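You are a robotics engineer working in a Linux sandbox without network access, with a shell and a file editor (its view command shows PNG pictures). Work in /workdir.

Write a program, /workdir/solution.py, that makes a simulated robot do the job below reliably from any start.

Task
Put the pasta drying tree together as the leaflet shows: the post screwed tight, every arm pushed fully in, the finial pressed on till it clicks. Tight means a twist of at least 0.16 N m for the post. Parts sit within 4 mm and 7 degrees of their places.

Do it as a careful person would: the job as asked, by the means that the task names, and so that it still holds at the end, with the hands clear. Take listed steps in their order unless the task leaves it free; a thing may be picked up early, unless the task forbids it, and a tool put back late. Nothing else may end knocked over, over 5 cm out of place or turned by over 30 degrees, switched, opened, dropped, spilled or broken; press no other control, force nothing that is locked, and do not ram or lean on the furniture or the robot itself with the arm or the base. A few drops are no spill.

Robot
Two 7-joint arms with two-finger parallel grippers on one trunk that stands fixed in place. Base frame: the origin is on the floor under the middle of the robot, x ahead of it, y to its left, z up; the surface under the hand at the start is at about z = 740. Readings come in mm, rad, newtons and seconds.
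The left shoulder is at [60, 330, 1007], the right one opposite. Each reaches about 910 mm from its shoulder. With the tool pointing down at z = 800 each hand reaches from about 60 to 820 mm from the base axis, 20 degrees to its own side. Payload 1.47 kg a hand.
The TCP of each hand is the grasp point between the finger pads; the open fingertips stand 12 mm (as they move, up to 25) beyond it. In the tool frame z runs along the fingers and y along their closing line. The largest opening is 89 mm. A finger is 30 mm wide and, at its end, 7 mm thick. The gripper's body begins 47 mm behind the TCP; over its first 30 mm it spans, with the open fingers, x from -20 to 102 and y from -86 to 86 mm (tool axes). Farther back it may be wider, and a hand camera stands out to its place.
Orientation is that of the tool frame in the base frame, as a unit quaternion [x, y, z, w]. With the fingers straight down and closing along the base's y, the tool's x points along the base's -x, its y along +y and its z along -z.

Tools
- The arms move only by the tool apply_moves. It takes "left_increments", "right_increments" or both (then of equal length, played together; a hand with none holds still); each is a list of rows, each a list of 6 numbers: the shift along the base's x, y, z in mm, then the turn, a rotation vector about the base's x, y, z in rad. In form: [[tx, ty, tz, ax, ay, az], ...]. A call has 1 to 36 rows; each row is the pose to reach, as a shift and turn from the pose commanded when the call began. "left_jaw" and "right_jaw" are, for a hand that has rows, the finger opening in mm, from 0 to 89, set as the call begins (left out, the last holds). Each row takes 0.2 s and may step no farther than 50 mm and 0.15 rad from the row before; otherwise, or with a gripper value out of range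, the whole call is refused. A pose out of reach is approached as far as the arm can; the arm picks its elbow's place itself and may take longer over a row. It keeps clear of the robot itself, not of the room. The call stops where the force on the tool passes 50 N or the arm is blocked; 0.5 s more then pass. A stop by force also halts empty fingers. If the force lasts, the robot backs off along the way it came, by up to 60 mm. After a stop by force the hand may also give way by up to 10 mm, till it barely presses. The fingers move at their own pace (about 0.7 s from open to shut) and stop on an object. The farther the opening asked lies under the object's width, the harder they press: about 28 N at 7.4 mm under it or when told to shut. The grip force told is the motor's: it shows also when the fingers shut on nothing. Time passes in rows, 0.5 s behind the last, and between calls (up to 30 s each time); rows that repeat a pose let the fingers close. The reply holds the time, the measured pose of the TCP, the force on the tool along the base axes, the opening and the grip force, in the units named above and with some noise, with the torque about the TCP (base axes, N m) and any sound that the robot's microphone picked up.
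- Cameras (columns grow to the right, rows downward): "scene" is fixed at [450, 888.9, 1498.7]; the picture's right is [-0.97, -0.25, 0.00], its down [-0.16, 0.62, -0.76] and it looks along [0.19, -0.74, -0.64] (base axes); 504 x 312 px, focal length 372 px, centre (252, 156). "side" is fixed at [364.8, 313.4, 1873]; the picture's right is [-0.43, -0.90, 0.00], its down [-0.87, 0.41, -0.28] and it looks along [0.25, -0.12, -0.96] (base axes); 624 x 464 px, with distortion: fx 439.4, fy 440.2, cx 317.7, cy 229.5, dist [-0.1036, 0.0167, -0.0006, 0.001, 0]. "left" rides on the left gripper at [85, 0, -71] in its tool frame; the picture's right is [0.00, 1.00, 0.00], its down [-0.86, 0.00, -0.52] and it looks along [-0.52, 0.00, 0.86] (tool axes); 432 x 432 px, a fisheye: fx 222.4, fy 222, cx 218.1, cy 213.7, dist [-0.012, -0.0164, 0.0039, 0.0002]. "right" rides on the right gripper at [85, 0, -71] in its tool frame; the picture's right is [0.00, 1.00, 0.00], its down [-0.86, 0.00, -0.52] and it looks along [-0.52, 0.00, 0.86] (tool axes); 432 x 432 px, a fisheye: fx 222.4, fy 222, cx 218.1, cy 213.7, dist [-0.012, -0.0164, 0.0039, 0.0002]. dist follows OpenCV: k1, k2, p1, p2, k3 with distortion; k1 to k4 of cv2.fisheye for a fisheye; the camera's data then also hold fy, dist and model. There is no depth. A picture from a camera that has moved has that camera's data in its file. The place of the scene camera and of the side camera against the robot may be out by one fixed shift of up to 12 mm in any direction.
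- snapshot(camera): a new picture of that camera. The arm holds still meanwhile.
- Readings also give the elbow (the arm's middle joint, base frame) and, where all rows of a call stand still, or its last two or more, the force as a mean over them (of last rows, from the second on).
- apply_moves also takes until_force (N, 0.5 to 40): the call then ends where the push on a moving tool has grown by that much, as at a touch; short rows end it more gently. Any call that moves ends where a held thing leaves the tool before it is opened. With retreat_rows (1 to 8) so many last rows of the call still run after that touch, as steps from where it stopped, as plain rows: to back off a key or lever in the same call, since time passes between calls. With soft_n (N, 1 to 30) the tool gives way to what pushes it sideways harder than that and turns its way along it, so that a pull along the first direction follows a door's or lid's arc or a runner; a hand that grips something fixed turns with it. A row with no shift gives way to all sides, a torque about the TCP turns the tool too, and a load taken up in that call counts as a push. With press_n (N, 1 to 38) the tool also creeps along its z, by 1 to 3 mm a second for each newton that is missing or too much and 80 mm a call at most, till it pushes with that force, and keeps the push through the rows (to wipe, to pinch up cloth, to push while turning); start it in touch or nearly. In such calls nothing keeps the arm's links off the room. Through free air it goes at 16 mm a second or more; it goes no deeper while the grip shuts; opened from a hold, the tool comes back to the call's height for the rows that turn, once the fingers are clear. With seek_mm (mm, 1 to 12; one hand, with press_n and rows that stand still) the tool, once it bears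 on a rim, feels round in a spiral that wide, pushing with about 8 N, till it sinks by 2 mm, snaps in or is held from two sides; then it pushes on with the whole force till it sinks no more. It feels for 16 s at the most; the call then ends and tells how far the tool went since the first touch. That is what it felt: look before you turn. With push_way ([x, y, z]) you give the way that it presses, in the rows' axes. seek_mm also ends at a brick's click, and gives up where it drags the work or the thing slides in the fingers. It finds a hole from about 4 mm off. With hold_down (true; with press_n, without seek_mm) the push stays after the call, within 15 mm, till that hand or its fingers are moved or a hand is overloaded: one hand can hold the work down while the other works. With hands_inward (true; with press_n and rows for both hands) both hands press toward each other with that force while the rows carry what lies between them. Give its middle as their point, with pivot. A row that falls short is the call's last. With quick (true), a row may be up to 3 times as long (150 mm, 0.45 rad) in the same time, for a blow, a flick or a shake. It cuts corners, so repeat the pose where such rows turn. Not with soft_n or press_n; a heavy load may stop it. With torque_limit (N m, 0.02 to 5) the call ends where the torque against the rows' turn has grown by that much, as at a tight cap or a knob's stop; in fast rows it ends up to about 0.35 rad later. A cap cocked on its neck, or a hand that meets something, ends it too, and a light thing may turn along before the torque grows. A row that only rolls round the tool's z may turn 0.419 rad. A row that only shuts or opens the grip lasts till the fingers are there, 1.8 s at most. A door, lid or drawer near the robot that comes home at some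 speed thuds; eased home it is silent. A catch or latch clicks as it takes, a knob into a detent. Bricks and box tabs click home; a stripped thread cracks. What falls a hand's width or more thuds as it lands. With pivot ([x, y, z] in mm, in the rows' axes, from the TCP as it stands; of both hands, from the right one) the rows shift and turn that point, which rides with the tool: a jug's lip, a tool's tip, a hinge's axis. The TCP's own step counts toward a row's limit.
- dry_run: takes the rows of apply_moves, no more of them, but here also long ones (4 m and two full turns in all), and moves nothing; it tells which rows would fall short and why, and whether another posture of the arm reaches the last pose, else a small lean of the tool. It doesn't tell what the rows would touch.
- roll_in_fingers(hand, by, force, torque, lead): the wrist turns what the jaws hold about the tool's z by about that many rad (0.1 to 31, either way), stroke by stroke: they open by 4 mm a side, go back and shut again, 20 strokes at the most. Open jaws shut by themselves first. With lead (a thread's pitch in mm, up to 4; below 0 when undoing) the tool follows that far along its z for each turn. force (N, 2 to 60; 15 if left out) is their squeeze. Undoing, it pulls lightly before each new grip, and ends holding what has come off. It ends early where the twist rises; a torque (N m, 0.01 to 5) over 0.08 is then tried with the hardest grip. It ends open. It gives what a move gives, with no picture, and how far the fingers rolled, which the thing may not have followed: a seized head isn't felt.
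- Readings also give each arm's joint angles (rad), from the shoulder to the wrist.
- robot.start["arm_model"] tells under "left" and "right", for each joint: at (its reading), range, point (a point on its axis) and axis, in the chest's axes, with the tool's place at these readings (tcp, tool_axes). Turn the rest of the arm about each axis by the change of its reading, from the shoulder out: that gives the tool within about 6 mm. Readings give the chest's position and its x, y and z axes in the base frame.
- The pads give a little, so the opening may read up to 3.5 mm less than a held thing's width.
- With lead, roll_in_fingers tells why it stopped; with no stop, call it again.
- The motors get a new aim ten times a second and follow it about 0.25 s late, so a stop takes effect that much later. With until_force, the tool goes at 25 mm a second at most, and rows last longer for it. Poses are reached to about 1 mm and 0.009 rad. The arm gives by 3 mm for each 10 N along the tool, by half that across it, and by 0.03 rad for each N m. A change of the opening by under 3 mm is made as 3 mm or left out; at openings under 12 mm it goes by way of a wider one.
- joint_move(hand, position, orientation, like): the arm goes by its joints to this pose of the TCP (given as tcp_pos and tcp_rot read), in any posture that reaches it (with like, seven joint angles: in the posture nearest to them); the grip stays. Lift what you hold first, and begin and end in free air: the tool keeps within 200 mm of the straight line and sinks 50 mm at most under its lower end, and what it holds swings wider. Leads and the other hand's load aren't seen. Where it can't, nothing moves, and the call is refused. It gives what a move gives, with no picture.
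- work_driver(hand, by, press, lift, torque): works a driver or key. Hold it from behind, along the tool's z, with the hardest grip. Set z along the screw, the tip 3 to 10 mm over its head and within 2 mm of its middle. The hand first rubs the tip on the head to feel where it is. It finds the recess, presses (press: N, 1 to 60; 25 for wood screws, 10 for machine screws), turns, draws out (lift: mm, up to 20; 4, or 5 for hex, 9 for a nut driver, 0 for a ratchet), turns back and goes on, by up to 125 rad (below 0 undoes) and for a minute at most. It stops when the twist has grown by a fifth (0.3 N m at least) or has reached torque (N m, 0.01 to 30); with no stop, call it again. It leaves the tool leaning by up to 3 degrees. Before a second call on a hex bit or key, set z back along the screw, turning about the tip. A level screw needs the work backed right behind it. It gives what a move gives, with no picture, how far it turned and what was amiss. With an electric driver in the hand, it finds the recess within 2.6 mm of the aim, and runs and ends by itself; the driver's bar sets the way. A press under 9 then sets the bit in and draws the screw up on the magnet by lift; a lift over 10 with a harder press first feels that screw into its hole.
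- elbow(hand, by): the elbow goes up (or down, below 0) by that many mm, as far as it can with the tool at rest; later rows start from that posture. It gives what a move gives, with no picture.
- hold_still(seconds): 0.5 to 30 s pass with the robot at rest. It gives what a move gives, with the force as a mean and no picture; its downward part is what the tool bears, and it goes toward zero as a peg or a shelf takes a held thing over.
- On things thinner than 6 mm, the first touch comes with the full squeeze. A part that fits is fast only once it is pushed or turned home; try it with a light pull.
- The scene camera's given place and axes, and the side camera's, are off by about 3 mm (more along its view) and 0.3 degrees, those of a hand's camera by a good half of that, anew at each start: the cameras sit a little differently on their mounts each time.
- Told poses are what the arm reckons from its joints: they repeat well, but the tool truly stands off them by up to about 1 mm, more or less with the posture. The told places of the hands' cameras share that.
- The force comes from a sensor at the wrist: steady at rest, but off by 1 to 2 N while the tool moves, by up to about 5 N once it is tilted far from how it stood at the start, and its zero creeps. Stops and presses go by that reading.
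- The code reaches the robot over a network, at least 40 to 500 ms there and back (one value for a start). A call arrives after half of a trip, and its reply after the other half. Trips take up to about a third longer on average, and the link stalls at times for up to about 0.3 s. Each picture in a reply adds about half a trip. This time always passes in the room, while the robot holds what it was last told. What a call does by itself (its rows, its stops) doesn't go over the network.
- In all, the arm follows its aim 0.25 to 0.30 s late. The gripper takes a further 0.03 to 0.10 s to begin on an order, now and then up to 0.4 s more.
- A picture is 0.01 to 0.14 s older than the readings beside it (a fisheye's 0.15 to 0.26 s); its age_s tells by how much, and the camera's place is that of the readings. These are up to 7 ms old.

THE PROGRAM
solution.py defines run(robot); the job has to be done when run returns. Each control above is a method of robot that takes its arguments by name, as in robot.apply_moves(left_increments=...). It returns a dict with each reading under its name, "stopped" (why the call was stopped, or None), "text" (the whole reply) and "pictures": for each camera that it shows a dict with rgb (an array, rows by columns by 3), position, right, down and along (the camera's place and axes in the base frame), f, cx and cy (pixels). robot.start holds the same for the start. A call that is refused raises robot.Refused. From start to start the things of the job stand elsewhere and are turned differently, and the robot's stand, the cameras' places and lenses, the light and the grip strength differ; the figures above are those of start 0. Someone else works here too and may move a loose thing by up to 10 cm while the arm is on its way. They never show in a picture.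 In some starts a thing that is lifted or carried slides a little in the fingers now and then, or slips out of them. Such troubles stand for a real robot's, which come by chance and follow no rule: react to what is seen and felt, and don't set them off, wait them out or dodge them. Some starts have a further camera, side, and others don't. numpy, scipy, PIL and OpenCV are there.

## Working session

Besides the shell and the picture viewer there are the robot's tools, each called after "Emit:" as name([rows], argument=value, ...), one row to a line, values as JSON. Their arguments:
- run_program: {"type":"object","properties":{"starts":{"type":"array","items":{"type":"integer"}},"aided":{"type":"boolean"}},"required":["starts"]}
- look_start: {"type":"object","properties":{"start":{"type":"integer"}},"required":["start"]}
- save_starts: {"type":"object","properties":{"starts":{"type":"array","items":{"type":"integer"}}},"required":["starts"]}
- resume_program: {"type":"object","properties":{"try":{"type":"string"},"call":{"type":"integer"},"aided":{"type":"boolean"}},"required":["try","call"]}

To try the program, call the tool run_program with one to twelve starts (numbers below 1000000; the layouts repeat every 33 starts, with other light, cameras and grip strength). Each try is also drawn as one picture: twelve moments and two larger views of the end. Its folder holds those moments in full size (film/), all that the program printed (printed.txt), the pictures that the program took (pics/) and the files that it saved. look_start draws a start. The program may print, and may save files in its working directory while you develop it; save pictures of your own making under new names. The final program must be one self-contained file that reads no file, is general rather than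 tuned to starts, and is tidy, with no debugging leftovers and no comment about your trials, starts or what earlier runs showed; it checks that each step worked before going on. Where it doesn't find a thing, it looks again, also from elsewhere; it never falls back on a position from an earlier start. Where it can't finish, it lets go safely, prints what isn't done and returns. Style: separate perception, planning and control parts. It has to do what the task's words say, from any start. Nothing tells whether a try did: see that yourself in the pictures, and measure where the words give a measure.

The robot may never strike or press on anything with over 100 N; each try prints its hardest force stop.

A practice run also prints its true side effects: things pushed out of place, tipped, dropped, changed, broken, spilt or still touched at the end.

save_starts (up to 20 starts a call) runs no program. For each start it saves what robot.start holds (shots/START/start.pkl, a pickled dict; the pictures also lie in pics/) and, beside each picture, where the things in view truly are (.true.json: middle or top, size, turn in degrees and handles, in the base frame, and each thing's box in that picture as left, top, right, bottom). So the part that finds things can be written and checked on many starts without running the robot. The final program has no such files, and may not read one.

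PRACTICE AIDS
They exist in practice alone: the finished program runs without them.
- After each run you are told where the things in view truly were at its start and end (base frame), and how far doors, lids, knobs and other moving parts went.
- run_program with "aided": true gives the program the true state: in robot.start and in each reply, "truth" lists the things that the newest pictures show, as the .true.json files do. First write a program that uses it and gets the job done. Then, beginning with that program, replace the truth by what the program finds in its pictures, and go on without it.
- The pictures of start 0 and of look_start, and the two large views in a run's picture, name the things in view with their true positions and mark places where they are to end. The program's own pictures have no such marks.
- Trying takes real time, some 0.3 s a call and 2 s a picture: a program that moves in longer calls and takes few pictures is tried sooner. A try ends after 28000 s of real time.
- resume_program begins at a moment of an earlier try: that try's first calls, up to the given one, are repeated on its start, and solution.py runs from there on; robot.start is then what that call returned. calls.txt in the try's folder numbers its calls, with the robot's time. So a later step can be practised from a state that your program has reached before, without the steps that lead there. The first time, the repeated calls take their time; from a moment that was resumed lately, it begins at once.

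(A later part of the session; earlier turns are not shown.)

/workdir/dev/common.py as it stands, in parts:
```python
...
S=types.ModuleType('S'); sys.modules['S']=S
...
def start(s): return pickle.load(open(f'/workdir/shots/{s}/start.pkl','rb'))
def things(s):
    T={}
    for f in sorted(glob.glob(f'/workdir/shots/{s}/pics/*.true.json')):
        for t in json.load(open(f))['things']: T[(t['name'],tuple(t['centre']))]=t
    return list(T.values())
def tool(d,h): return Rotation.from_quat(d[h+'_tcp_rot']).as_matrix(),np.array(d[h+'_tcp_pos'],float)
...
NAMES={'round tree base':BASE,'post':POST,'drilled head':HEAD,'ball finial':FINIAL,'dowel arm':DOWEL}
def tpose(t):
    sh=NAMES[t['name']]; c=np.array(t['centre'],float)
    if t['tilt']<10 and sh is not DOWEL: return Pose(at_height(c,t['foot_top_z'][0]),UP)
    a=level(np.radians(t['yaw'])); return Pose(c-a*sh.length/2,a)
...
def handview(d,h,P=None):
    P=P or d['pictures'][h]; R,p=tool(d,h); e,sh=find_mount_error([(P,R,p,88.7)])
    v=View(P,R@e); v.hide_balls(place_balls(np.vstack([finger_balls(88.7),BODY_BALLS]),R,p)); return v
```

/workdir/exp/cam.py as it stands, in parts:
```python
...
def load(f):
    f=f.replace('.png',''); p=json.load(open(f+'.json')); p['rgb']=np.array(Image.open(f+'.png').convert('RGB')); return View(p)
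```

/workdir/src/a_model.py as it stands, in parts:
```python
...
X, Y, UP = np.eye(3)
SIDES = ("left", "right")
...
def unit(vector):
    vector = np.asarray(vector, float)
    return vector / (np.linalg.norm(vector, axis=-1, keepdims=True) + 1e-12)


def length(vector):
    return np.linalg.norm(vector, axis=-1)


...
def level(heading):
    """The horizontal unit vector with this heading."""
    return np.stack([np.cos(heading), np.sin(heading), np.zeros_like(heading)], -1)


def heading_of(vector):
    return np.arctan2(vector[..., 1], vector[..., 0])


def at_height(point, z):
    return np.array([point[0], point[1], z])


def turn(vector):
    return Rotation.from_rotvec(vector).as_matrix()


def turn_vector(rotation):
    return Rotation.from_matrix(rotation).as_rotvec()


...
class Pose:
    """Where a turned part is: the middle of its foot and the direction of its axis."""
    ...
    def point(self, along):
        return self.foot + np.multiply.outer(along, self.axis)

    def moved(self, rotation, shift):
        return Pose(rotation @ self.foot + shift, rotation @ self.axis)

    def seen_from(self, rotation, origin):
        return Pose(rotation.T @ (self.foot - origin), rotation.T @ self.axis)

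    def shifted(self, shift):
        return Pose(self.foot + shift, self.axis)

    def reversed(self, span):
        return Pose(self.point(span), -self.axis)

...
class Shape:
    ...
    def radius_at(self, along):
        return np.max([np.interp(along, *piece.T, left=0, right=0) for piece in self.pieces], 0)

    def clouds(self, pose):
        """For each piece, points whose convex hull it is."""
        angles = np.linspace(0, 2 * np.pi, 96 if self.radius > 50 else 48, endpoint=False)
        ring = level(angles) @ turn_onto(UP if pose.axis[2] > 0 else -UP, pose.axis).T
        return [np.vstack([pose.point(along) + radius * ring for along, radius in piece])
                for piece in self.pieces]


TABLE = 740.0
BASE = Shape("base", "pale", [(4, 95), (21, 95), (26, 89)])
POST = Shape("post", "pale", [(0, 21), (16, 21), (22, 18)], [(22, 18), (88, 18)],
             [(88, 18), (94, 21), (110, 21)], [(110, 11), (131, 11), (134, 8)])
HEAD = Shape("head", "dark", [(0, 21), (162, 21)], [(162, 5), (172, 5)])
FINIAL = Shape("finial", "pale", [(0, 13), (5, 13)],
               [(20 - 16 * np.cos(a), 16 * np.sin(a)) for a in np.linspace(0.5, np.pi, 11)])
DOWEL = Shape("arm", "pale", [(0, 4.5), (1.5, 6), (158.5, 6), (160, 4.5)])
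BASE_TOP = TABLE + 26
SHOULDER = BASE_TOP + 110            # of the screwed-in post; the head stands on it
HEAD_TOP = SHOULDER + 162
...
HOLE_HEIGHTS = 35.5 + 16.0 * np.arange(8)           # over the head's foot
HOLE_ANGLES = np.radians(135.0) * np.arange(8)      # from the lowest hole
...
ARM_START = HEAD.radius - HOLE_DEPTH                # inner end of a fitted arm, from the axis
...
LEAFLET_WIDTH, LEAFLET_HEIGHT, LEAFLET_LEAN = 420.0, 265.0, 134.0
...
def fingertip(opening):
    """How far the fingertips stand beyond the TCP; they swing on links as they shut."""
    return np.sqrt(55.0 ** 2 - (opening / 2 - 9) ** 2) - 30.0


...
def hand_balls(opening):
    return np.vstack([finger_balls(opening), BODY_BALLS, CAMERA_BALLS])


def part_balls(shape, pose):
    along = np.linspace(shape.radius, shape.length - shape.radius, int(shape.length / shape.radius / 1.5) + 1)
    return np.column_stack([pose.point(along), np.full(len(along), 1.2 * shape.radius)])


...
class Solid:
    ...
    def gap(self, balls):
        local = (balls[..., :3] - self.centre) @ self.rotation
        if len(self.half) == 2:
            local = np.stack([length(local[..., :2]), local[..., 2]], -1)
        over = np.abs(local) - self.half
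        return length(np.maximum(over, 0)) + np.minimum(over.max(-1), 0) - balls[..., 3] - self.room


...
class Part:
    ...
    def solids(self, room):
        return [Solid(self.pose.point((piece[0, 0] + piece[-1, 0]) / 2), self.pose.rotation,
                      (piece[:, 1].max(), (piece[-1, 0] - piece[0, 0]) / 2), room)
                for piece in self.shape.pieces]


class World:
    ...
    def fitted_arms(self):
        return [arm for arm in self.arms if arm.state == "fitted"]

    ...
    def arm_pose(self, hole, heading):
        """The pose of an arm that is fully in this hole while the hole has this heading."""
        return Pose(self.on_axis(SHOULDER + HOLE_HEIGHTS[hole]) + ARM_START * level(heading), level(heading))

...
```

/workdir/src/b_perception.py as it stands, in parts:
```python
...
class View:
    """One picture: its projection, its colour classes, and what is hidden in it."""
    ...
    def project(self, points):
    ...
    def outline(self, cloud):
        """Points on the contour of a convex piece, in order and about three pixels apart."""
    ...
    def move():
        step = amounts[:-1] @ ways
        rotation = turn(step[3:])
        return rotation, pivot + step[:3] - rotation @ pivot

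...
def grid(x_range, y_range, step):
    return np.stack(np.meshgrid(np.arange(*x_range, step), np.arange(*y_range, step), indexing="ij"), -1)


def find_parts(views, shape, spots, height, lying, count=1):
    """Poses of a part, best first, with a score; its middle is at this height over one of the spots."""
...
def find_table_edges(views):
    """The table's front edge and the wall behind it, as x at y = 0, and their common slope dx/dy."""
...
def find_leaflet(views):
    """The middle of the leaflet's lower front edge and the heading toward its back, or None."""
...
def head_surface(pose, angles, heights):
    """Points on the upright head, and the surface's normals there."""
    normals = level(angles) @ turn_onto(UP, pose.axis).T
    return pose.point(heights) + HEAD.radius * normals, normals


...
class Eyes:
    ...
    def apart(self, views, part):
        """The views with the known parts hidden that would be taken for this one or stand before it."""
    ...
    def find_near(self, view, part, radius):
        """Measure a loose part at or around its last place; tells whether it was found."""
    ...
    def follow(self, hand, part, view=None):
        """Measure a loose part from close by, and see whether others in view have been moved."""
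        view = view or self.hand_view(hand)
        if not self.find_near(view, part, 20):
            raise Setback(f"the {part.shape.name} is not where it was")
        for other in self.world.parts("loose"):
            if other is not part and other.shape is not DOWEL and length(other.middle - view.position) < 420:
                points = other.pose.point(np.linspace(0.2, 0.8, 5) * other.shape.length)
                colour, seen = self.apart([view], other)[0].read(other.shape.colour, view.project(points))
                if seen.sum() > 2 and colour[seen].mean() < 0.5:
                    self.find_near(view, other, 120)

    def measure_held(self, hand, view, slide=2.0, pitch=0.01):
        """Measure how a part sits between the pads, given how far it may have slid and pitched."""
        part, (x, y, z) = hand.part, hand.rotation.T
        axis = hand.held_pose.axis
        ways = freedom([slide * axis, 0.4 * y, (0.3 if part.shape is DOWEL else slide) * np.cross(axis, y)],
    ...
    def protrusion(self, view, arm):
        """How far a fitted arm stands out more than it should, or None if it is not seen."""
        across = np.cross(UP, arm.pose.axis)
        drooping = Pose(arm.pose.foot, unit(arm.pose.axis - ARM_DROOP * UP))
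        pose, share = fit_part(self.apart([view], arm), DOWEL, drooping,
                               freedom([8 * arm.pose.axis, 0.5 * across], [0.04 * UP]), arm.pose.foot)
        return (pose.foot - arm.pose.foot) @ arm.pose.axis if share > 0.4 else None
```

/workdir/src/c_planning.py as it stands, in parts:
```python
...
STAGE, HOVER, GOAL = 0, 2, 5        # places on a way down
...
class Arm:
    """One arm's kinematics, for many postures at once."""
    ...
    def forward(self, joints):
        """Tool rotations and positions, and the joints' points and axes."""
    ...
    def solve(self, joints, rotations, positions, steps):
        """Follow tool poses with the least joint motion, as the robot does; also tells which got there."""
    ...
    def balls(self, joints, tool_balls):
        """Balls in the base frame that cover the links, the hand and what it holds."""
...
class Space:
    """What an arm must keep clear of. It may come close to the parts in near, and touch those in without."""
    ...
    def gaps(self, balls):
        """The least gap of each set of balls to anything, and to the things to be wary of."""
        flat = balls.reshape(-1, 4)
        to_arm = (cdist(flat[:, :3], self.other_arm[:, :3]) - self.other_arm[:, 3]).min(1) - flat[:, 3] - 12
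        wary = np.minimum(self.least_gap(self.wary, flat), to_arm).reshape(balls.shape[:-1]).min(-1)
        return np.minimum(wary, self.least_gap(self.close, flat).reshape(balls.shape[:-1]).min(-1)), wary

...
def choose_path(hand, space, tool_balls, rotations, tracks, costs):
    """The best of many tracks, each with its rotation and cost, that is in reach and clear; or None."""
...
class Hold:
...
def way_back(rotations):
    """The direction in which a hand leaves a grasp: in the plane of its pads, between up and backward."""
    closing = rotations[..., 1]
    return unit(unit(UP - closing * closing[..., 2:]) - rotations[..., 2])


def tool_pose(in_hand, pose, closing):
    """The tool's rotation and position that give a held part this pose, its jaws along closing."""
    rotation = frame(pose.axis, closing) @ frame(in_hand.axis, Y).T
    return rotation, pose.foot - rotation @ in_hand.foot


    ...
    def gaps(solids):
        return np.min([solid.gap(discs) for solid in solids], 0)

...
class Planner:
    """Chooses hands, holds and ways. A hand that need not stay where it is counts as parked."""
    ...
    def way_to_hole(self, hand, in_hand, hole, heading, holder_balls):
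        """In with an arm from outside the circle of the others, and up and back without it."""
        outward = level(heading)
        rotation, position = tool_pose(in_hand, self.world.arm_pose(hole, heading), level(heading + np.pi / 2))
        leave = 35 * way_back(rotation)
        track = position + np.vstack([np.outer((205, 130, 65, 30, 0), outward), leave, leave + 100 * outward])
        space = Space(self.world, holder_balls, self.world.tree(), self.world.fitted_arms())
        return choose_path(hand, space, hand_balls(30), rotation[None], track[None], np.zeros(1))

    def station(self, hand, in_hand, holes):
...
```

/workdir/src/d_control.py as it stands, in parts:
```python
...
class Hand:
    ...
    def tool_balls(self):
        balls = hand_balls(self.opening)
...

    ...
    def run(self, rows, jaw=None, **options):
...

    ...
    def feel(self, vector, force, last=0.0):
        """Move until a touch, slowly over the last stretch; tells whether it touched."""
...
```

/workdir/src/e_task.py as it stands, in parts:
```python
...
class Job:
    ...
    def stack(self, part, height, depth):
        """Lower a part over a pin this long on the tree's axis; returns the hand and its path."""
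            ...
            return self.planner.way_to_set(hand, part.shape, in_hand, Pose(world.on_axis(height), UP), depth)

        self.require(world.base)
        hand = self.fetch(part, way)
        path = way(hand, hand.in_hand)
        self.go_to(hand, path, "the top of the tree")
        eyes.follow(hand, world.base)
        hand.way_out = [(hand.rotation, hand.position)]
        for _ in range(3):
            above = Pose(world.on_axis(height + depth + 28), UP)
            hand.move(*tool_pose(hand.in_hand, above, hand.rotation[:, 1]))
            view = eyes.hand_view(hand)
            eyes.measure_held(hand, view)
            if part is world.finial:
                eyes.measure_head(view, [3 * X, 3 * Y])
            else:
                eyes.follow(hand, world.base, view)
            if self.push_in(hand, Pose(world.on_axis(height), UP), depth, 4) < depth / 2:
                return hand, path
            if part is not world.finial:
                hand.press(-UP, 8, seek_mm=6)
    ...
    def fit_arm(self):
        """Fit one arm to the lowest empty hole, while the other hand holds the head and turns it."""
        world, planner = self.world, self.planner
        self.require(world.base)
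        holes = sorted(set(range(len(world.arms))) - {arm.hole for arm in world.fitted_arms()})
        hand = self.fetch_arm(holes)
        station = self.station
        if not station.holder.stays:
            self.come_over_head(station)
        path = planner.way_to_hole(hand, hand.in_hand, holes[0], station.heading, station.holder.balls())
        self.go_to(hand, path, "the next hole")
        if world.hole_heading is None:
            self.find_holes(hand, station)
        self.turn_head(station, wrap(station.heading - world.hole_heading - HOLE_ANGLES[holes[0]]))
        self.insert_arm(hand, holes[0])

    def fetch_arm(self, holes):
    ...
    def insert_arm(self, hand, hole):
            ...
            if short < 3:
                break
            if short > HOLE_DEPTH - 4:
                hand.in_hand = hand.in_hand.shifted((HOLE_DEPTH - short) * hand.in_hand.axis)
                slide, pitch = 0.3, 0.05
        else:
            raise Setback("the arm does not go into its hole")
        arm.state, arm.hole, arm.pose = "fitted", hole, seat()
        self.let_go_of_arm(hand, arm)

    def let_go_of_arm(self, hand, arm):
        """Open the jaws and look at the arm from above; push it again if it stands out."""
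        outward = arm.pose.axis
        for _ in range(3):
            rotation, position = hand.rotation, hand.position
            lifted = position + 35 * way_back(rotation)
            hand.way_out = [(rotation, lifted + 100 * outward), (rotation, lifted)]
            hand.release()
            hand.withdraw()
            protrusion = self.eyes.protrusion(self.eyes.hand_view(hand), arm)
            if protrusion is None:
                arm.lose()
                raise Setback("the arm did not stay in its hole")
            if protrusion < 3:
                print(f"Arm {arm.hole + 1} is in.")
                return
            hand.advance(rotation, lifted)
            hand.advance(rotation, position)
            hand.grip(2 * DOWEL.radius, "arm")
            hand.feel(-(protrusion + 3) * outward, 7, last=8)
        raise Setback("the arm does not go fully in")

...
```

```bash
cd /workdir/dev; cat > mklay.py <<'E'
from common import *
L={}
for s in range(33):
    d=start(s); views=[handview(d,h) for h in SIDES]+[View(d['pictures']['side'])]; T=things(s)
    obj=[]
    for t in T:
        if t['name'] not in NAMES: continue
        q=tpose(t)
        if t['name']=='post':
            c=np.array(t['centre'],float); F=find_parts(views,POST,c[:2]+grid((-5,6),(-5,6),5.).reshape(-1,2),761,True)
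            a=F[0][1].axis; print(s,round(F[0][0],2),t['yaw'],round(np.degrees(heading_of(a))),len(T),end=' | '); q=Pose(c-a*67,a)
        obj.append((t['name'],q.foot,q.axis,t['yaw']))
    L[s]=dict(obj=obj,edges=find_table_edges(views),leaf=find_leaflet(views),rests=[t for t in T if 'rest' in t['name']])
pickle.dump(L,open('layouts.pkl','wb'))
E
python3 mklay.py
cat > mock.py <<'E'
from common import *
LAY=pickle.load(open('/workdir/dev/layouts.pkl','rb'))
class Refused(Exception): pass
class O:
    def __init__(s,sh,pose): s.shape,s.pose,s.on,s.by=sh,pose,None,None
class Mock:
    Refused=Refused
    def __init__(m,s,log=False,move=None,drop=None):
        d=start(s); m.d=d; L=LAY[s%33]; m.L=L; m.log=log; m.t=0; m.n=0; m.npic=0; m.warn={}; m.rng=np.random.default_rng(s); m.move=move; m.drop=drop; m.grips=0
        m.obj=[O(NAMES[n],Pose(f,a)) for n,f,a,y in L['obj']]; g=lambda sh:[o for o in m.obj if o.shape is sh][0]
        m.base,m.post,m.head,m.fin=g(BASE),g(POST),g(HEAD),g(FINIAL); m.yaw=np.radians([y for n,f,a,y in L['obj'] if 'head' in n][0]+180); m.screw=0
        m.arm={h:Arm(d,h) for h in SIDES}; m.q={h:np.array(d[h+'_joint angles'],float) for h in SIDES}; m.w={h:88.7 for h in SIDES}; m.has={h:None for h in SIDES}; m.tq={h:0 for h in SIDES}; m.braced=False
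        m.cam={}
        for h in SIDES:
            P=d['pictures'][h]; R,p=tool(d,h); m.cam[h]=(np.array([P[k] for k in('right','down','along')])@R,R.T@(np.array(P['position'])-p))
        m.rests=[o.pose for o in m.obj if o.shape is DOWEL]
        m.start={**d,**m.read(),'pictures':{c:m.render(c) for c in('left','right')}|{c:None for c in('scene','side')}}
    def pose(m,h): R,p=m.arm[h].forward(m.q[h][None])[:2]; return R[0],p[0]
    def read(m,stopped=None,**k):
        r={'stopped':stopped,'clock':m.t,**k}
        for h in SIDES:
            R,p=m.pose(h); r.update({h+'_tcp_pos':p,h+'_tcp_rot':Rotation.from_matrix(R).as_quat(),h+'_joint angles':m.q[h].copy(),h+'_gripper_width':m.w[h],h+'_contact_force':np.zeros(3),h+'_ft_torque':m.tq[h]*UP})
        return r
    def render(m,c):
        P=dict(m.d['pictures'][c])
        if c in SIDES:
            R,p=m.pose(c); A=m.cam[c][0]@R.T; P.update(right=A[0],down=A[1],along=A[2],position=p+R@m.cam[c][1])
        H,W=P['rgb'].shape[:2]; P['rgb']=np.full((H,W,3),(90,115,85),np.uint8); v=View(P); u=(np.stack(np.meshgrid(np.arange(W),np.arange(H)),-1)-v.centre)/v.focal; r=length(u)+1e-9
        ray=(np.dstack([u*(np.sin(r*(1+.012*r*r+.012*r**4))/r)[...,None],np.cos(r*(1+.012*r*r+.012*r**4))]) if v.fisheye else np.dstack([u,np.ones((H,W))]))@v.axes
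        t=(TABLE-v.position[2])/np.minimum(ray[...,2],-1e-3); G=v.position+ray*t[...,None]; fr,wall,sl=m.L['edges']
        im=P['rgb'].copy(); im[(G[...,0]<fr)|(abs(G[...,1])>700)]=(60,45,45); im[G[...,0]>wall]=(190,185,170)
        polys=[]
        def add(cloud,col,bias=0):
            if ((cloud-v.position)@v.axes[2]).max()>0: polys.append((length(cloud.mean(0)-v.position)+bias,v.project(v.outline(cloud)),col))
        if m.L['leaf']:
            e,hd=m.L['leaf']; s=level(hd+np.pi/2)*210; up=LEAFLET_LEAN*level(hd)+265*UP
            add(np.array([e+a*s+b*up for a in np.linspace(-1,1,9) for b in np.linspace(0,1,9)]),(225,222,205),2000)
        for o in m.obj:
            for cl in o.shape.clouds(o.pose): add(cl,(90,50,30) if o.shape is HEAD else (200,155,95),900 if o.shape is BASE else 0)
        hd=m.head.pose; dh=min(length(cl.mean(0)-v.position) for cl in HEAD.clouds(hd)[:1])
        if m.head.on:
            for z,a in zip(HOLE_HEIGHTS,HOLE_ANGLES+m.yaw):
                ar=np.linspace(0,6.28,24); M,N=head_surface(hd,a+np.arcsin(6.5*np.cos(ar)/21),z+6.5*np.sin(ar))
                if (unit(v.position-M)*N).sum(-1).min()>0: polys.append((dh-0.1,v.project(M),(25,15,10)))
        for h in SIDES:
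            R,p=m.pose(h); tip,i=fingertip(m.w[h]),m.w[h]/2+.35
            for sg in(1,-1): add(np.array(list(itertools.product((-15,15),(sg*i,sg*(i+7)),(tip-40,tip))))@R.T+p,(22,22,22),-30)
        for _,pl,col in sorted(polys,key=lambda x:-x[0]): cv2.fillPoly(im,[np.round(pl*16).astype(np.int32)],col,cv2.LINE_8,4)
        P['rgb']=np.clip(cv2.GaussianBlur(im,(0,0),0.8)+m.rng.normal(0,2,im.shape),0,255).astype(np.uint8); return P
    def snapshot(m,camera):
        m.npic+=1; P=m.render(camera); m.lastpic=P; return m.read(pictures={camera:P})
    def w_(m,k,v=None):
        if k not in m.warn: m.warn[k]=(m.n,v); m.log and print('   WARN',k,v)
    def tree(m):
        c=m.base.pose.foot
        if m.post.on: m.post.pose=Pose(at_height(c,BASE_TOP+max(0,5-m.screw/6.283*1.25)),UP)
        if m.head.on: m.head.pose=Pose(at_height(c,SHOULDER),UP)
        if m.fin.on: m.fin.pose=Pose(at_height(c,HEAD_TOP),UP)
        for o in m.obj:
            if o.shape is DOWEL and o.on:
                u=level(m.yaw+HOLE_ANGLES[o.on-1]); o.pose=Pose(at_height(c,SHOULDER+HOLE_HEIGHTS[o.on-1])+u*o.r,unit(u-0.033*UP))
    def setq(m,h,q):
        R0,p0=m.pose(h); m.q[h]=q; R,p=m.pose(h); o=m.has[h]; a=turn_vector(R@R0.T)[2]
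        if (q<m.arm[h].low-0.15).any() or (q>m.arm[h].high+0.15).any(): m.w_('joint limit '+h,q)
        if o is m.base: o.pose=o.pose.shifted((p-p0)*(1,1,0))
        elif o is m.post and o.on: m.screw=min(m.screw-a,8*np.pi); m.tq[h]=-0.3 if m.screw>=8*np.pi and m.braced and a<-0.01 else 0
        elif o is m.head and o.on: m.yaw+=a
        elif o and o.shape is DOWEL and o.on: o.r=max(ARM_START,o.r+(p-p0)@o.pose.axis)
        elif o: o.pose=o.by.moved(R,p)
        m.tree()
        if m.move and o is None:
            t=m.move[0](m)
            if length(t.pose.point(t.shape.length/2)-p)<m.move[1]:
                for _ in range(200):
                    c=t.pose.shifted(level(m.rng.uniform(0,6.3))*m.rng.uniform(40,100)); B=part_balls(t.shape,c) if t.shape is not BASE else np.array([[*c.point(13),95]])
                    if c.foot[0]>m.L['edges'][0]+60 and all(so.gap(B).min()>10 for x in m.obj if x is not t for so in Part(x.shape,x.pose).solids(0)): t.pose=c; break
                m.move=None
        if m.drop and o and not o.on and m.grips==m.drop and p[2]>m.zg+60 and o is not m.base:
            c=o.pose.point(o.shape.length/2); u=level(m.rng.uniform(0,6.3))
            for k in range(200):
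                q_=Pose(at_height(c+m.rng.normal(0,10+k,3),TABLE+o.shape.radius)-u*o.shape.length/2,u)
                if q_.foot[0]>m.L['edges'][0]+60 and all(so.gap(part_balls(o.shape,q_)).min()>8 for x in m.obj if x is not o for so in Part(x.shape,x.pose).solids(0)) and all(length(r.point(80)-q_.point(o.shape.length/2))>130 for r in m.rests): break
            o.pose=q_; m.has[h]=None; m.w[h]=0; m.drop=None
        B=m.arm[h].balls(q[None],hand_balls(m.w[h]))[0]; ot='left' if h=='right' else 'right'; B2=m.arm[ot].balls(m.q[ot][None],hand_balls(m.w[ot]))[0]
        g=(cdist(B[:,:3],B2[:,:3])-B[:,3:]-B2[:,3]).min()
        if g<5: m.w_('arm-arm',round(g))
        if (B[:,2]-B[:,3]).min()<TABLE-.5: m.w_('table')
        Bh=part_balls(o.shape,o.pose)-(0,0,0,0.25*o.shape.radius) if o and not o.on and o is not m.base else None
        for x in m.obj:
            if x is m.has[h] or length(x.pose.foot-p)>600: continue
            so=Part(x.shape,x.pose).solids(0); g=min(s.gap(B).min() for s in so)
            if g<-1.5: m.w_(f'{h} hits {x.shape.name}',round(g))
            if Bh is not None and not(x.on or x is m.base) and min(s.gap(Bh).min() for s in so)<-1: m.w_(f'held {o.shape.name} hits {x.shape.name}')
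    def tip(m,o): return min((o.pose,o.pose.reversed(160)),key=lambda q:length((q.foot-m.base.pose.foot)[:2]))
    def contact(m,h):
        o=m.has[h]; R,p=m.pose(h); c=m.base.pose.foot
        if o is None:
            if m.w[h]>5: return False
            f=p+R@(-15,0,25); f2=p+R@(0,0,25)
            if length((f-c)[:2])<89 and f[2]<=BASE_TOP: m.braced=True; return True
            return bool(m.post.on) and length((f2-c)[:2])<10 and f2[2]<=m.post.pose.foot[2]+134
        if o.shape is DOWEL and m.head.on and o.pose.foot[2]>880:
            q=m.tip(o); d=q.foot-c; r=d@unit(q.axis*(1,1,0))
            if r>21: return False
            k=np.argmin(abs(q.foot[2]-SHOULDER-HOLE_HEIGHTS)); u=level(m.yaw+HOLE_ANGLES[k]); e=np.hypot(q.foot[2]-SHOULDER-HOLE_HEIGHTS[k],np.cross(u,d)[2])
            if r>19: m.err=e
            if e>2 and not o.on: m.w_(f'rim {k}',round(e,1)); return True
            return r<=ARM_START
        for t,z,dp,tol in((m.post,771,7,1.5),(m.head,SHOULDER,24,3),(m.fin,HEAD_TOP+1,9,2)):
            e=length((o.pose.foot-c)[:2])
            if o is t and e<20:
                if e>tol and o.pose.foot[2]<=z+dp: m.w_('rim '+o.shape.name,round(e,1)); return True
                return o.pose.foot[2]<=z
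        return np.vstack(o.shape.clouds(o.pose))[:,2].min()<=(754 if o.shape is DOWEL else TABLE)
    def jaw(m,h,w):
        R,p=m.pose(h); o=m.has[h]; c=m.base.pose.foot
        if w>m.w[h]:
            m.w[h]=w; m.has[h]=None; m.tq[h]=0
            if o and not o.on and o is not m.base:
                if o.shape is DOWEL and o.pose.foot[2]>880:
                    q=m.tip(o); o.on=1+int(np.argmin(abs(q.foot[2]-SHOULDER-HOLE_HEIGHTS))); o.r=(q.foot-c)@q.axis
                elif length((o.pose.foot-c)[:2])<4: o.on=1
                else:
                    low=np.vstack(o.shape.clouds(o.pose))[:,2].min()-(754 if o.shape is DOWEL else TABLE)
                    if low>1.5: m.w_('dropped '+o.shape.name,low)
                m.tree()
            return
        if o: return
        for x in m.obj:
            al=np.arange(0,38 if x is m.base else x.shape.length,1.); Q=x.pose.seen_from(R,p); P=Q.point(al); rad=np.where(al>26,4.,0) if x is m.base else x.shape.radius_at(al)
            ok=(abs(P[:,0])<15)&(P[:,2]<fingertip(2*rad.max()))&(P[:,2]>-20)&(abs(P[:,1])+rad<m.w[h]/2+.5)&(rad>0)
            if ok.any() and 2*rad[ok].max()>w:
                i=np.flatnonzero(ok)[ok.sum()//2]; m.w[h]=2*rad[ok].max()-.4; m.has[h]=x
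                if not x.on and x is not m.base: a=unit(Q.axis*(1,0,1)); x.by=Pose(P[i]*(1,0,1)-al[i]*a,a); x.pose=x.by.moved(R,p); m.grips+=1; m.zg=p[2]
                return
        m.w[h]=w
    def apply_moves(m,**k):
        h='left' if 'left_increments' in k else 'right'; rows=np.array(k[h+'_increments']); m.n+=1; m.t+=0.6+.2*len(rows); R0,p0=m.pose(h); stopped=None; ex={}
        st=np.diff(np.vstack([np.zeros(6),rows]),axis=0); roll=not rows[:,:5].any()
        if len(rows)>36 or length(st[:,:3]).max()>50 or length(st[:,3:]).max()>(0.419 if roll else 0.15): raise Refused('row too long')
        if h+'_jaw' in k: m.jaw(h,k[h+'_jaw'])
        if m.has[h] is None and not k.get('hold_down') and m.w[h]<5: m.braced=False
        if 'seek_mm' in k: o=m.has[h]; rows=np.array([[*(m.base.pose.foot-o.pose.foot)[:2],-z,0,0,0] for z in np.arange(0,30,.5)])
        elif 'press_n' in k:
            rows=np.array([[*(np.array(k['push_way'])*z),0,0,0] for z in np.arange(0,30,.5)])
            if m.has[h] is m.fin: ex['heard']='snap'
        elif 'until_force' in k: rows=np.outer(np.linspace(0,1,int(length(rows[-1,:3])/(0.6 if m.has[h] or m.w[h]<5 else 8))+2)[1:],rows[-1])
        for r in rows if rows.any() else ():
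            q,ok=m.arm[h].solve(m.q[h][None],(turn(r[3:])@R0)[None],(p0+r[:3])[None],1)
            for _ in range(6):
                R,p=m.arm[h].forward(q)[:2]
                if length(p[0]-p0-r[:3])<0.05: break
                q=m.arm[h].solve(q,(turn(r[3:])@R0)[None],(p0+r[:3]+(p0+r[:3]-p[0])/(length(p0+r[:3]-p[0])+1e-9)*1.6*0)[None],2)[0] if length(p[0]-p0-r[:3])>1.6 else m.fine(h,q,turn(r[3:])@R0,p0+r[:3])
            m.setq(h,q[0])
            if ('until_force' in k or 'press_n' in k) and m.contact(h): stopped='force' if 'until_force' in k else None; break
            if 'torque_limit' in k and m.tq[h]: stopped='torque'; break
        if m.log: print(m.n,h,'move',len(rows),m.pose(h)[1],round(m.w[h],1),{a:b for a,b in k.items() if 'incr' not in a},stopped)
        return m.read(stopped,**ex)
    def fine(m,h,q,R,p):
        r,x,P,A=m.arm[h].forward(q); e=np.r_[(p-x[0])/300,turn_vector(R@r[0].T)]; J=np.hstack([np.cross(A[0],x[0]-P[0])/300,A[0]]).T
        return q+np.linalg.lstsq(J,e,rcond=1e-3)[0]
    def joint_move(m,hand,position,orientation,like):
        m.n+=1; q0=m.q[hand]; q1=np.array(like); m.t+=.6+abs(q1-q0).max()/.8
        for q in np.linspace(q0,q1,int(abs(q1-q0).max()*12)+2)[1:]: m.setq(hand,q)
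        if m.log: print(m.n,hand,'joint',np.array(position),q1)
        return m.read()
    def ok(m): return m.post.on and m.screw>=8*np.pi and m.head.on and m.fin.on and sorted(o.on or 0 for o in m.obj if o.shape is DOWEL)==list(range(1,9)) and max(o.r for o in m.obj if o.shape is DOWEL)<ARM_START+2
if __name__=='__main__':
    import io,contextlib,traceback
    log='-v' in sys.argv; opt=dict(a.split('=') for a in sys.argv[1:] if '=' in a)
    for s in [int(a) for a in sys.argv[1:] if a.isdigit()]:
        mv=(lambda m:getattr(m,opt['move']),130) if 'move' in opt else None
        m=Mock(s,log,mv,int(opt.get('drop',0))); t0=time.time(); out=io.StringIO()
        try:
            with contextlib.redirect_stdout(sys.stdout if log else out): S.run(m)
        except Exception: traceback.print_exc()
        msgs=[l for l in out.getvalue().split('\n') if l and not l.startswith(('Arm ','The '))]
        print(s,'OK' if m.ok() else 'FAIL',f'sim {m.t:.0f}s calls {m.n} pics {m.npic} cpu {time.time()-t0:.0f}s grips {m.grips}',m.warn,list(dict.fromkeys(msgs)),flush=True)
E
OMP_NUM_THREADS=1 timeout 550 python3 mock.py 0 -v 2>&1 | cut -c1-150 | head -70
```

```text
0 1.59 23.0 13 14 | Traceback (most recent call last):
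  File "/workdir/dev/mock.py", line 2, in <module>
    LAY=pickle.load(open('/workdir/dev/layouts.pkl','rb'))
                    ~~~~^^^^^^^^^^^^^^^^^^^^^^^^^^^^^^^^^
FileNotFoundError: [Errno 2] No such file or directory: '/workdir/dev/layouts.pkl'Traceback (most recent call last):
  File "/workdir/dev/mklay.py", line 11, in <module>
    a=F[0][1].axis; print(s,round(F[0][0],2),t['yaw'],round(np.degrees(heading_of(a))),len(T),end=' | '); q=Pose(c-a*67,a)
      ~^^^
IndexError: list index out of range
```

```bash
cd /workdir/dev; python3 - <<'E'
s=open('mklay.py').read()
s=s.replace("F=find_parts(views,POST,c[:2]+grid((-5,6),(-5,6),5.).reshape(-1,2),761,True)","F=sorted([f for v in views+[View(d['pictures']['scene'])] for f in find_parts([v],POST,c[:2]+grid((-10,11),(-10,11),5.).reshape(-1,2),761,True)],key=lambda f:-f[0])")
open('mklay.py','w').write(s)
E
python3 mklay.py; echo; OMP_NUM_THREADS=1 timeout 500 python3 mock.py 0 -v 2>&1 | cut -c1-130 | head -60
```

```text
0 1.88 23.0 13 14 | 1 1.88 93.0 84 14 | 2 1.88 145.0 154 13 | 3 1.92 42.0 47 14 | 4 1.88 -127.0 -119 14 | 5 1.26 -96.0 -68 14 | 6 1.91 62.0 61 13 | 7 1.87 -168.0 -156 14 | 8 1.88 8.0 0 14 | 9 1.89 -145.0 -148 15 | 10 1.9 -156.0 -132 13 | 11 1.89 178.0 -175 14 | 12 1.94 -103.0 -114 14 | 13 1.93 72.0 67 14 | 14 1.96 -100.0 -86 14 | 15 1.89 -8.0 -4 14 | 16 1.7 132.0 43 14 | 17 1.88 115.0 85 15 | 18 1.88 -176.0 -178 14 | 19 1.88 -16.0 -8 13 | 20 1.86 -155.0 -141 14 | 21 1.89 148.0 159 13 | 22 1.9 -140.0 -111 13 | 23 1.87 -3.0 -6 14 | 24 1.87 21.0 11 15 | 25 1.89 135.0 122 14 | 26 1.87 88.0 80 13 | 27 1.86 -115.0 -100 12 | 28 1.89 -163.0 -141 15 | 29 1.92 -60.0 -52 13 | 30 1.91 -146.0 -167 13 | 31 1.9 121.0 109 13 | 32 1.87 -9.0 -6 14 | 
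Traceback (most recent call last):
  File "/workdir/dev/mock.py", line 175, in <module>
    with contextlib.redirect_stdout(sys.stdout if log else out): S.run(m)
                                                                 ~~~~~^^^
  File "/workdir/src/e_task.py", line 552, in run
    job.work()
    ~~~~~~~~^^
  File "/workdir/src/e_task.py", line 43, in work
    self.steps_left()[0][1]()
    ~~~~~~~~~~~~~~~~~~~~~~~^^
  File "/workdir/src/e_task.py", line 281, in stand_post
    self.place_base()
    ~~~~~~~~~~~~~~~^^
  File "/workdir/src/e_task.py", line 267, in place_base
    self.close_on(grasp, drag)
    ~~~~~~~~~~~~~^^^^^^^^^^^^^
  File "/workdir/src/e_task.py", line 126, in close_on
    for place in (STAGE, HOVER)[length(path.positions[HOVER] - hand.position) < 35:]:
                 ~~~~~~~~~~~~~~^^^^^^^^^^^^^^^^^^^^^^^^^^^^^^^^^^^^^^^^^^^^^^^^^^^^^
TypeError: slice indices must be integers or None or have an __index__ method
1 left joint [ 353.71  290.33 1145.33] [ 0.2  -1.04  0.01  2.49 -0.11  1.16  0.22]
2 right joint [ 353.72 -290.46 1145.33] [ 0.2  -1.04  0.01  2.49 -0.11  1.16  0.22]
3 left joint [611.23  11.84 949.77] [ 0.52  0.61  0.    1.25 -0.    1.29  0.26]
4 left move 1 [611.23  11.84 949.77] 30.0 {'left_jaw': 30.0} None
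5 left joint [ 353.71  290.33 1145.33] [ 0.2  -1.04  0.01  2.49 -0.11  1.16  0.22]
Not done: the post is not on the base; the post is not screwed tight; the head is not on the post; only 0 of 8 arms are in; the fi
0 FAIL sim 14s calls 5 pics 2 cpu 2s grips 0 {} []
```

```bash
cd /workdir/dev; python3 - <<'E'
f='/workdir/src/e_task.py'; s=open(f).read()
s=s.replace("        for place in (STAGE, HOVER)[length(path.positions[HOVER] - hand.position) < 35:]:\n","        for place in (STAGE, HOVER) if length(path.positions[HOVER] - hand.position) > 35 else (HOVER,):\n")
open(f,'w').write(s)
E
OMP_NUM_THREADS=1 timeout 500 python3 mock.py 0 -v > /tmp/m0.txt 2>&1; wc -l /tmp/m0.txt; grep -v "^[0-9]* \(left\|right\) " /tmp/m0.txt | cut -c1-250 | head -40
```

```text
334 /tmp/m0.txt
The post is tight, at 0.30 N m.
Setback: the arm did not stay in its hole.
Setback: the next hole is not where it should be.
Setback: the right arm has no clear way.
Setback: the next hole is not where it should be.
Setback: the arm is not where it was.
   WARN right hits arm -4
Setback: the next hole is not where it should be.
Setback: the next hole is not where it should be.
Setback: the next hole is not where it should be.
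Not done: only 0 of 8 arms are in; the finial is not pressed on.
0 FAIL sim 589s calls 322 pics 89 cpu 54s grips 7 {'right hits arm': (261, -4)} []
```

```bash
cd /workdir/dev; n=$(grep -n "did not stay" /tmp/m0.txt | head -1 | cut -d: -f1); head -$n /tmp/m0.txt | sed 's/  */ /g; s/None//; s/move//' | cut -c1-105 | awk 'NR<18 || NR>62'
```

```text
1 left joint [ 353.71 290.33 1145.33] [ 0.2 -1.04 0.01 2.49 -0.11 1.16 0.22]
2 right joint [ 353.72 -290.46 1145.33] [ 0.2 -1.04 0.01 2.49 -0.11 1.16 0.22]
3 left joint [611.23 11.84 949.77] [ 0.52 0.61 0. 1.25 -0. 1.29 0.26]
4 left  1 [611.23 11.84 949.77] 30.0 {'left_jaw': 30.0} 
5 left  6 [611.12 11.89 843.27] 30.0 {} 
6 left  7 [611.21 11.96 793.28] 30.0 {'until_force': 5} 
7 left  1 [611.21 11.96 793.28] 7.6 {'left_jaw': 0.0} 
8 left  9 [539.97 0.03 793.28] 7.6 {} 
9 left  1 [539.97 0.03 793.28] 26.0 {'left_jaw': 26.0} 
10 left  8 [539.99 -0.1 949.77] 26.0 {} 
11 left joint [654.73 179.16 952.76] [ 0.52 0.2 -0.26 2.08 -1.1 0.34 1.48]
12 left  1 [654.73 179.16 952.76] 62.0 {'left_jaw': 62.0} 
13 left  8 [706.01 190.55 823.76] 62.0 {} 
14 left  7 [725.84 195.06 773.76] 62.0 {'until_force': 5} 
15 left  1 [725.84 195.06 773.76] 35.6 {'left_jaw': 0.0} 
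16 left  2 [725.84 195.07 791.76] 35.6 {} 
17 left  9 [654.73 179.16 952.76] 35.6 {} 
63 right joint [ 540.05 -127.56 866.2 ] [-0.11 0.35 0.2 2.11 1.15 1.02 -2.31]
64 right  4 [ 540.05 -106.74 826.2 ] 0.0 {} 
65 right  69 [540.05 -92.93 792.61] 0.0 {'until_force': 3} force
66 right  60 [540.05 -92.93 792.61] 0.0 {'press_n': 15, 'push_way': [-0.0, -0.0, -1.0], 'hold_down': True
67 left  1 [540.05 0.15 880. ] 41.6 {'left_jaw': 0.0} 
68 left  21 [540.04 0.14 880.01] 41.6 {'torque_limit': 0.27} torque
69 left  1 [540.04 0.14 880.01] 60.0 {'left_jaw': 60.0} 
The post is tight, at 0.30 N m.
70 right  5 [ 540.05 -127.56 866.2 ] 0.0 {} 
71 left  5 [540.04 0.14 948. ] 60.0 {} 
72 left  1 [540.04 0.14 948. ] 0.0 {'left_jaw': 0.0} 
73 left  47 [540.04 0.14 924.98] 0.0 {'until_force': 3} force
74 left  3 [540.04 0.14 948. ] 0.0 {} 
75 right joint [ 353.72 -290.46 1145.33] [ 0.2 -1.04 0.01 2.49 -0.11 1.16 0.22]
76 left joint [ 656.33 19.34 1027.14] [ 0.54 0.49 -0.06 1.29 -0.01 1.1 0.79]
77 left joint [760.89 60.58 977.99] [ 0.4 0.64 -0.03 1.32 -0.07 0.66 0.16]
78 left  1 [760.89 60.58 977.99] 66.0 {'left_jaw': 66.0} 
79 left  3 [766.64 59.04 956. ] 66.0 {} 
80 left  8 [781.31 54.83 898. ] 66.0 {'until_force': 5} 
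81 left  1 [781.31 54.83 898. ] 41.6 {'left_jaw': 0.0} 
82 left  2 [781.31 54.83 916. ] 41.6 {} 
83 left  4 [760.89 60.58 977.99] 41.6 {} 
84 left joint [ 646.03 64.57 1076.07] [ 0.46 0.18 -0.03 1.7 -0.07 0.73 0.16]
85 left joint [ 534.04 3.61 1086. ] [ 0.63 -0.05 -0.01 1.96 -0.07 0.71 0.13]
86 left  2 [ 533.69 3.39 1086. ] 41.6 {} 
87 left  3 [ 534.03 3.47 1061.33] 41.6 {} 
88 left  15 [ 534.03 3.47 1052.33] 41.6 {'until_force': 4} 
89 left  39 [ 534.03 3.47 1033.46] 41.6 {'until_force': 4} force
90 left  1 [ 534.03 3.47 1033.46] 60.0 {'left_jaw': 60.0} 
91 left  4 [ 520.34 11.37 1092.45] 60.0 {} 
92 left joint [ 411.37 197.5 1100.48] [ 0.56 -0.34 -0.02 2.01 -0.28 1.5 1.28]
93 left joint [563.73 297.05 843.23] [ 0.41 0.67 -0.12 1.56 -0.5 1.49 2.47]
94 left  1 [563.73 297.05 843.23] 28.0 {'left_jaw': 28.0} 
95 left  2 [561.12 303.14 827.23] 28.0 {} 
96 left  2 [561.09 302.54 827.23] 28.0 {} 
97 left  7 [552.99 321.6 777.23] 28.0 {'until_force': 5} 
98 left  1 [552.99 321.6 777.23] 11.6 {'left_jaw': 0.0} 
99 left  2 [552.99 321.6 795.23] 11.6 {} 
100 left  4 [563.73 297.05 843.23] 11.6 {} 
101 left joint [ 353.71 290.33 1145.33] [ 0.2 -1.04 0.01 2.49 -0.11 1.16 0.22]
102 right joint [ 539.76 -0.19 1083.73] [ 0.6 0.4 -0. 1.18 0. 1.56 2.25]
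103 right  1 [ 539.76 -0.19 1083.73] 62.0 {'right_jaw': 62.0} 
104 right  6 [ 539.77 0.12 1042.02] 62.0 {'until_force': 4} 
105 left joint [563.68 308.22 928.68] [-0.39 0.34 0.14 1.84 0.71 1.34 -2.2 ]
106 left  7 [555.06 198.55 953.68] 11.6 {} 
107 left  7 [563.68 308.22 928.68] 11.6 {} 
108 right  7 [ 539.77 0.12 1042.02] 62.0 {} 
109 right  1 [ 539.77 0.12 1042.02] 41.6 {'right_jaw': 0.0} 
110 right  12 [ 539.77 0.12 1042.02] 41.6 {} 
111 right  1 [ 539.77 0.12 1039.53] 41.6 {} 
112 left  7 [553.86 178.74 928.73] 11.6 {} 
113 left  4 [551.74 151.83 928.73] 11.6 {} 
114 left  2 [558.53 136.67 928.72] 11.6 {} 
115 left  15 [557.3 127.76 928.72] 11.6 {'until_force': 5} 
116 left  49 [553.91 103.13 928.72] 11.6 {'until_force': 5} force
117 left  1 [553.91 103.13 928.72] 30.0 {'left_jaw': 30.0} 
118 left  3 [555.73 116.41 961.05] 30.0 {} 
119 left  6 [569.39 215.47 961.05] 30.0 {} 
Setback: the arm did not stay in its hole.
```

```bash
cd /workdir/dev; python3 - <<'E'
f='/workdir/src/c_planning.py'; s=open(f).read()
s=s.replace('''        """In with an arm from outside the circle of the others, and up and back without it."""
        outward = level(heading)
        rotation, position = tool_pose(in_hand, self.world.arm_pose(hole, heading), level(heading + np.pi / 2))
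        leave = 35 * way_back(rotation)
        track = position + np.vstack([np.outer((205, 130, 65, 30, 0), outward), leave, leave + 100 * outward])
        space = Space(self.world, holder_balls, self.world.tree(), self.world.fitted_arms())
        return choose_path(hand, space, hand_balls(30), rotation[None], track[None], np.zeros(1))
''','''        """In with an arm from outside the circle of the others; then up, and aside to look at it."""
        outward, across = level(heading), level(heading + np.pi / 2)
        rotation, position = tool_pose(in_hand, self.world.arm_pose(hole, heading), across)
        leave = 35 * way_back(rotation)
        tracks = position + np.array([np.vstack([np.outer((205, 150, 100, 60, 30, 0), outward), leave,
                                                 leave + 15 * UP + 65 * outward + aside * across])
                                      for aside in (-80, 80)])
        space = Space(self.world, holder_balls, self.world.tree(), self.world.fitted_arms())
        return choose_path(hand, space, hand_balls(30), np.array([rotation] * 2), tracks, np.zeros(2))
''')
open(f,'w').write(s)
f='/workdir/src/b_perception.py'; s=open(f).read()
s=s.replace('''            if other is not part and other.shape is not DOWEL and length(other.middle - view.position) < 420:
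                points = other.pose.point(np.linspace(0.2, 0.8, 5) * other.shape.length)
                colour, seen = self.apart([view], other)[0].read(other.shape.colour, view.project(points))
                if seen.sum() > 2 and colour[seen].mean() < 0.5:
                    self.find_near(view, other, 120)
''','''            if other is not part and other.shape is not DOWEL and length(other.middle - view.position) < 420:
                if self.is_gone(view, other):
                    self.find_near(view, other, 120)

    def is_gone(self, view, part):
        """Whether a part's place is in sight and does not show its colour."""
        points = part.pose.point(np.linspace(0.1, 0.9, 12) * part.shape.length)
        colour, seen = self.apart([view], part)[0].read(part.shape.colour, view.project(points))
        return seen.sum() > 3 and colour[seen].mean() < 0.5
''')
s=s.replace('''        """How far a fitted arm stands out more than it should, or None if it is not seen."""''','''        """How far a fitted arm stands out more than it should, or None if it is not there."""''')
s=s.replace('''        return (pose.foot - arm.pose.foot) @ arm.pose.axis if share > 0.4 else None
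''','''        if share > 0.4:
            return (pose.foot - arm.pose.foot) @ arm.pose.axis
        return None if self.is_gone(view, arm) else 0.0
''')
open(f,'w').write(s)
f='/workdir/src/e_task.py'; s=open(f).read()
s=s.replace('''        self.insert_arm(hand, holes[0])
''','''        self.let_go_of_arm(hand, self.insert_arm(hand, holes[0]), path)
''')
s=s.replace('''        self.let_go_of_arm(hand, arm)

    def let_go_of_arm(self, hand, arm):''','''        return arm

    def let_go_of_arm(self, hand, arm, path):''')
s=s.replace('''        outward = arm.pose.axis
        for _ in range(3):
            rotation, position = hand.rotation, hand.position
            lifted = position + 35 * way_back(rotation)
            hand.way_out = [(rotation, lifted + 100 * outward), (rotation, lifted)]
''','''        for _ in range(3):
            rotation, position = hand.rotation, hand.position
            lifted, aside = position + path.positions[GOAL + 1:] - path.positions[GOAL]
            hand.way_out = [(rotation, aside), (rotation, lifted)]
''')
s=s.replace("hand.feel(-(protrusion + 3) * outward, 7, last=8)","hand.feel(-(protrusion + 3) * arm.pose.axis, 7, last=8)")
open(f,'w').write(s)
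E
export OMP_NUM_THREADS=1; (timeout 560 python3 mock.py 0 2 4 6 8 10 12 14 > /tmp/ma.txt 2>&1 &  timeout 560 python3 mock.py 1 3 5 7 9 11 13 15 > /tmp/mb.txt 2>&1; wait); cat /tmp/ma.txt /tmp/mb.txt | cut -c1-400
```

```text
0 OK sim 528s calls 309 pics 54 cpu 32s grips 11 {} ['Setback: the left arm has no clear way.']
2 OK sim 542s calls 318 pics 56 cpu 29s grips 11 {} ['Setback: the arm is not seen as it should sit in the fingers.']
4 OK sim 491s calls 299 pics 50 cpu 30s grips 11 {} ['Setback: the right arm has no clear way.']
6 OK sim 560s calls 333 pics 57 cpu 34s grips 12 {} ['Setback: the left arm has no clear way.']
8 OK sim 534s calls 319 pics 57 cpu 28s grips 12 {} ['Setback: the finial is not seen as it should sit in the fingers.']
10 OK sim 536s calls 329 pics 60 cpu 27s grips 12 {} ['Setback: the finial is not seen as it should sit in the fingers.']
12 OK sim 580s calls 340 pics 59 cpu 38s grips 12 {} ['Setback: the arm is not seen as it should sit in the fingers.', 'Setback: the right arm has no clear way.', 'Setback: the left arm has no clear way.']
14 OK sim 601s calls 354 pics 64 cpu 36s grips 12 {} ['Setback: the arm is not seen as it should sit in the fingers.', 'Setback: the right arm has no clear way.']
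1 FAIL sim 667s calls 368 pics 85 cpu 60s grips 11 {} ['Setback: the base is not where it was.', 'Setback: the right arm has no clear way.', 'Setback: the next hole is not where it should be.', 'While clearing up: the right arm has no clear way.', 'Not done: only 7 of 8 arms are in; the finial is not pressed on.']
3 OK sim 559s calls 341 pics 57 cpu 38s grips 12 {} ['Setback: the right arm has no clear way.']
5 OK sim 510s calls 309 pics 51 cpu 26s grips 11 {} []
7 OK sim 612s calls 358 pics 65 cpu 37s grips 12 {} ['Setback: the left arm has no clear way.', 'Setback: the next hole is not where it should be.']
9 OK sim 507s calls 309 pics 54 cpu 32s grips 11 {} ['Setback: the right arm has no clear way.', 'Setback: the left arm has no clear way.']
11 OK sim 574s calls 341 pics 62 cpu 32s grips 13 {} ['Setback: the base is not where it was.', 'Setback: the left arm has no clear way.']
13 OK sim 581s calls 342 pics 58 cpu 29s grips 12 {} ['Setback: the arm is not seen as it should sit in the fingers.']
15 OK sim 551s calls 323 pics 53 cpu 25s grips 12 {} []
```

```bash
cd /workdir/dev; cat > dbg_travel.py <<'E'
from mock import *
orig=S.Planner.travel
def tr(self,hand,joints):
    r=orig(self,hand,joints)
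    if r is None:
        sp=Space(self.world,hand.other.balls()); B=hand.arm.balls(np.array([hand.joints,joints]),hand.tool_balls())
        print('NOWAY',hand.side,'holds',hand.part and hand.part.shape.name,'arms',len(self.world.fitted_arms()),'other stays',hand.other.stays,'\n  from',hand.position,hand.joints,'\n  to',hand.arm.forward(joints[None])[1][0],joints,'gaps',sp.gaps(B)[0],'axis',self.world.base.pose.foot,file=sys.stderr)
    return r
S.Planner.travel=tr
import io,contextlib
for s in map(int,sys.argv[1:]):
    with contextlib.redirect_stdout(io.StringIO()): S.run(Mock(s))
E
export OMP_NUM_THREADS=1; (python3 dbg_travel.py 0 4 9 > /tmp/ma.txt 2>&1 & python3 dbg_travel.py 3 12 > /tmp/mb.txt 2>&1; wait); cat /tmp/ma.txt /tmp/mb.txt | sed 's/  */ /g'
```

```text
NOWAY left holds arm arms 4 other stays True 
 from [ 520. -231.95 842.56] [ 0.6 0.77 0.45 1.68 0.99 -0.12 -1.7 ] 
 to [563.74 308.33 992.82] [-0.39 0.27 0.13 1.76 0.7 1.46 -2.12] gaps [23.05 39.75] axis [539.76 0.32 740. ]
NOWAY left holds arm arms 4 other stays False 
 from [ 520. -231.95 842.56] [ 0.6 0.77 0.45 1.68 0.99 -0.12 -1.7 ] 
 to [ 353.71 290.33 1145.33] [ 0.2 -1.04 0.01 2.49 -0.11 1.16 0.22] gaps [30.65 60. ] axis [539.76 0.32 740. ]
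NOWAY right holds None arms 5 other stays True 
 from [ 458.44 -139.16 1040.05] [-0.15 -0.13 0.21 2.12 0.83 1.37 -1.97] 
 to [425.91 300.93 841.43] [ 1.46 0.85 -0.43 1.82 0.19 -0.38 0.09] gaps [60. 17.95] axis [503.04 54.63 740. ]
NOWAY right holds None arms 5 other stays True 
 from [ 444.59 -114.67 1040.05] [-0.08 -0.14 0.2 2.13 0.83 1.37 -1.97] 
 to [352.06 324.7 843.22] [ 1.39 0.71 -0.2 1.81 0.37 -0.15 -0.13] gaps [60. 29.68] axis [477.05 81.66 740. ]
NOWAY left holds finial arms 8 other stays False 
 from [ 424.11 -101.01 842.6 ] [ 1.01 0.53 -0.07 1.68 -0.24 1.05 -1.01] 
 to [ 477.02 78.04 1112.6 ] [ 0.68 0.19 -0.03 1.39 -0.2 1.73 -0.94] gaps [35.12 19.8 ] axis [477.03 82.48 740. ]
NOWAY left holds finial arms 8 other stays False 
 from [ 424.11 -101.01 842.6 ] [ 1.01 0.53 -0.07 1.68 -0.24 1.05 -1.01] 
 to [ 353.72 290.42 1145.33] [ 0.2 -1.04 0.01 2.49 -0.11 1.16 0.22] gaps [35.12 60. ] axis [477.03 82.48 740. ]
NOWAY right holds None arms 5 other stays True 
 from [ 454.91 -144.3 1040.05] [-0.16 -0.15 0.2 2.13 0.82 1.38 -1.97] 
 to [404.9 304.93 841.48] [ 1.35 0.76 -0.26 1.82 0.26 -0.27 -0.52] gaps [60. 21.19] axis [499.93 49.87 740. ]
NOWAY right holds arm arms 4 other stays True 
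 from [387.32 227.51 842.19] [ 0.57 0.56 0.48 1.91 0.96 0.27 -2.28] 
 to [ 418.38 -221.51 996.52] [ 0.01 -0.52 -0.01 2.56 0.7 0.99 -1.6 ] gaps [ 2.16 39.77] axis [518.01 68.79 740. ]
NOWAY left holds None arms 8 other stays False 
 from [ 641.83 224.83 1088.05] [-0.24 0.61 0.21 1.02 0.63 1.76 -1.83] 
 to [365.21 -35.3 843.72] [ 1.14 0.51 -0.09 1.75 -0.38 1.36 -0.61] gaps [60. 37.36] axis [518.15 69.2 740. ]
```

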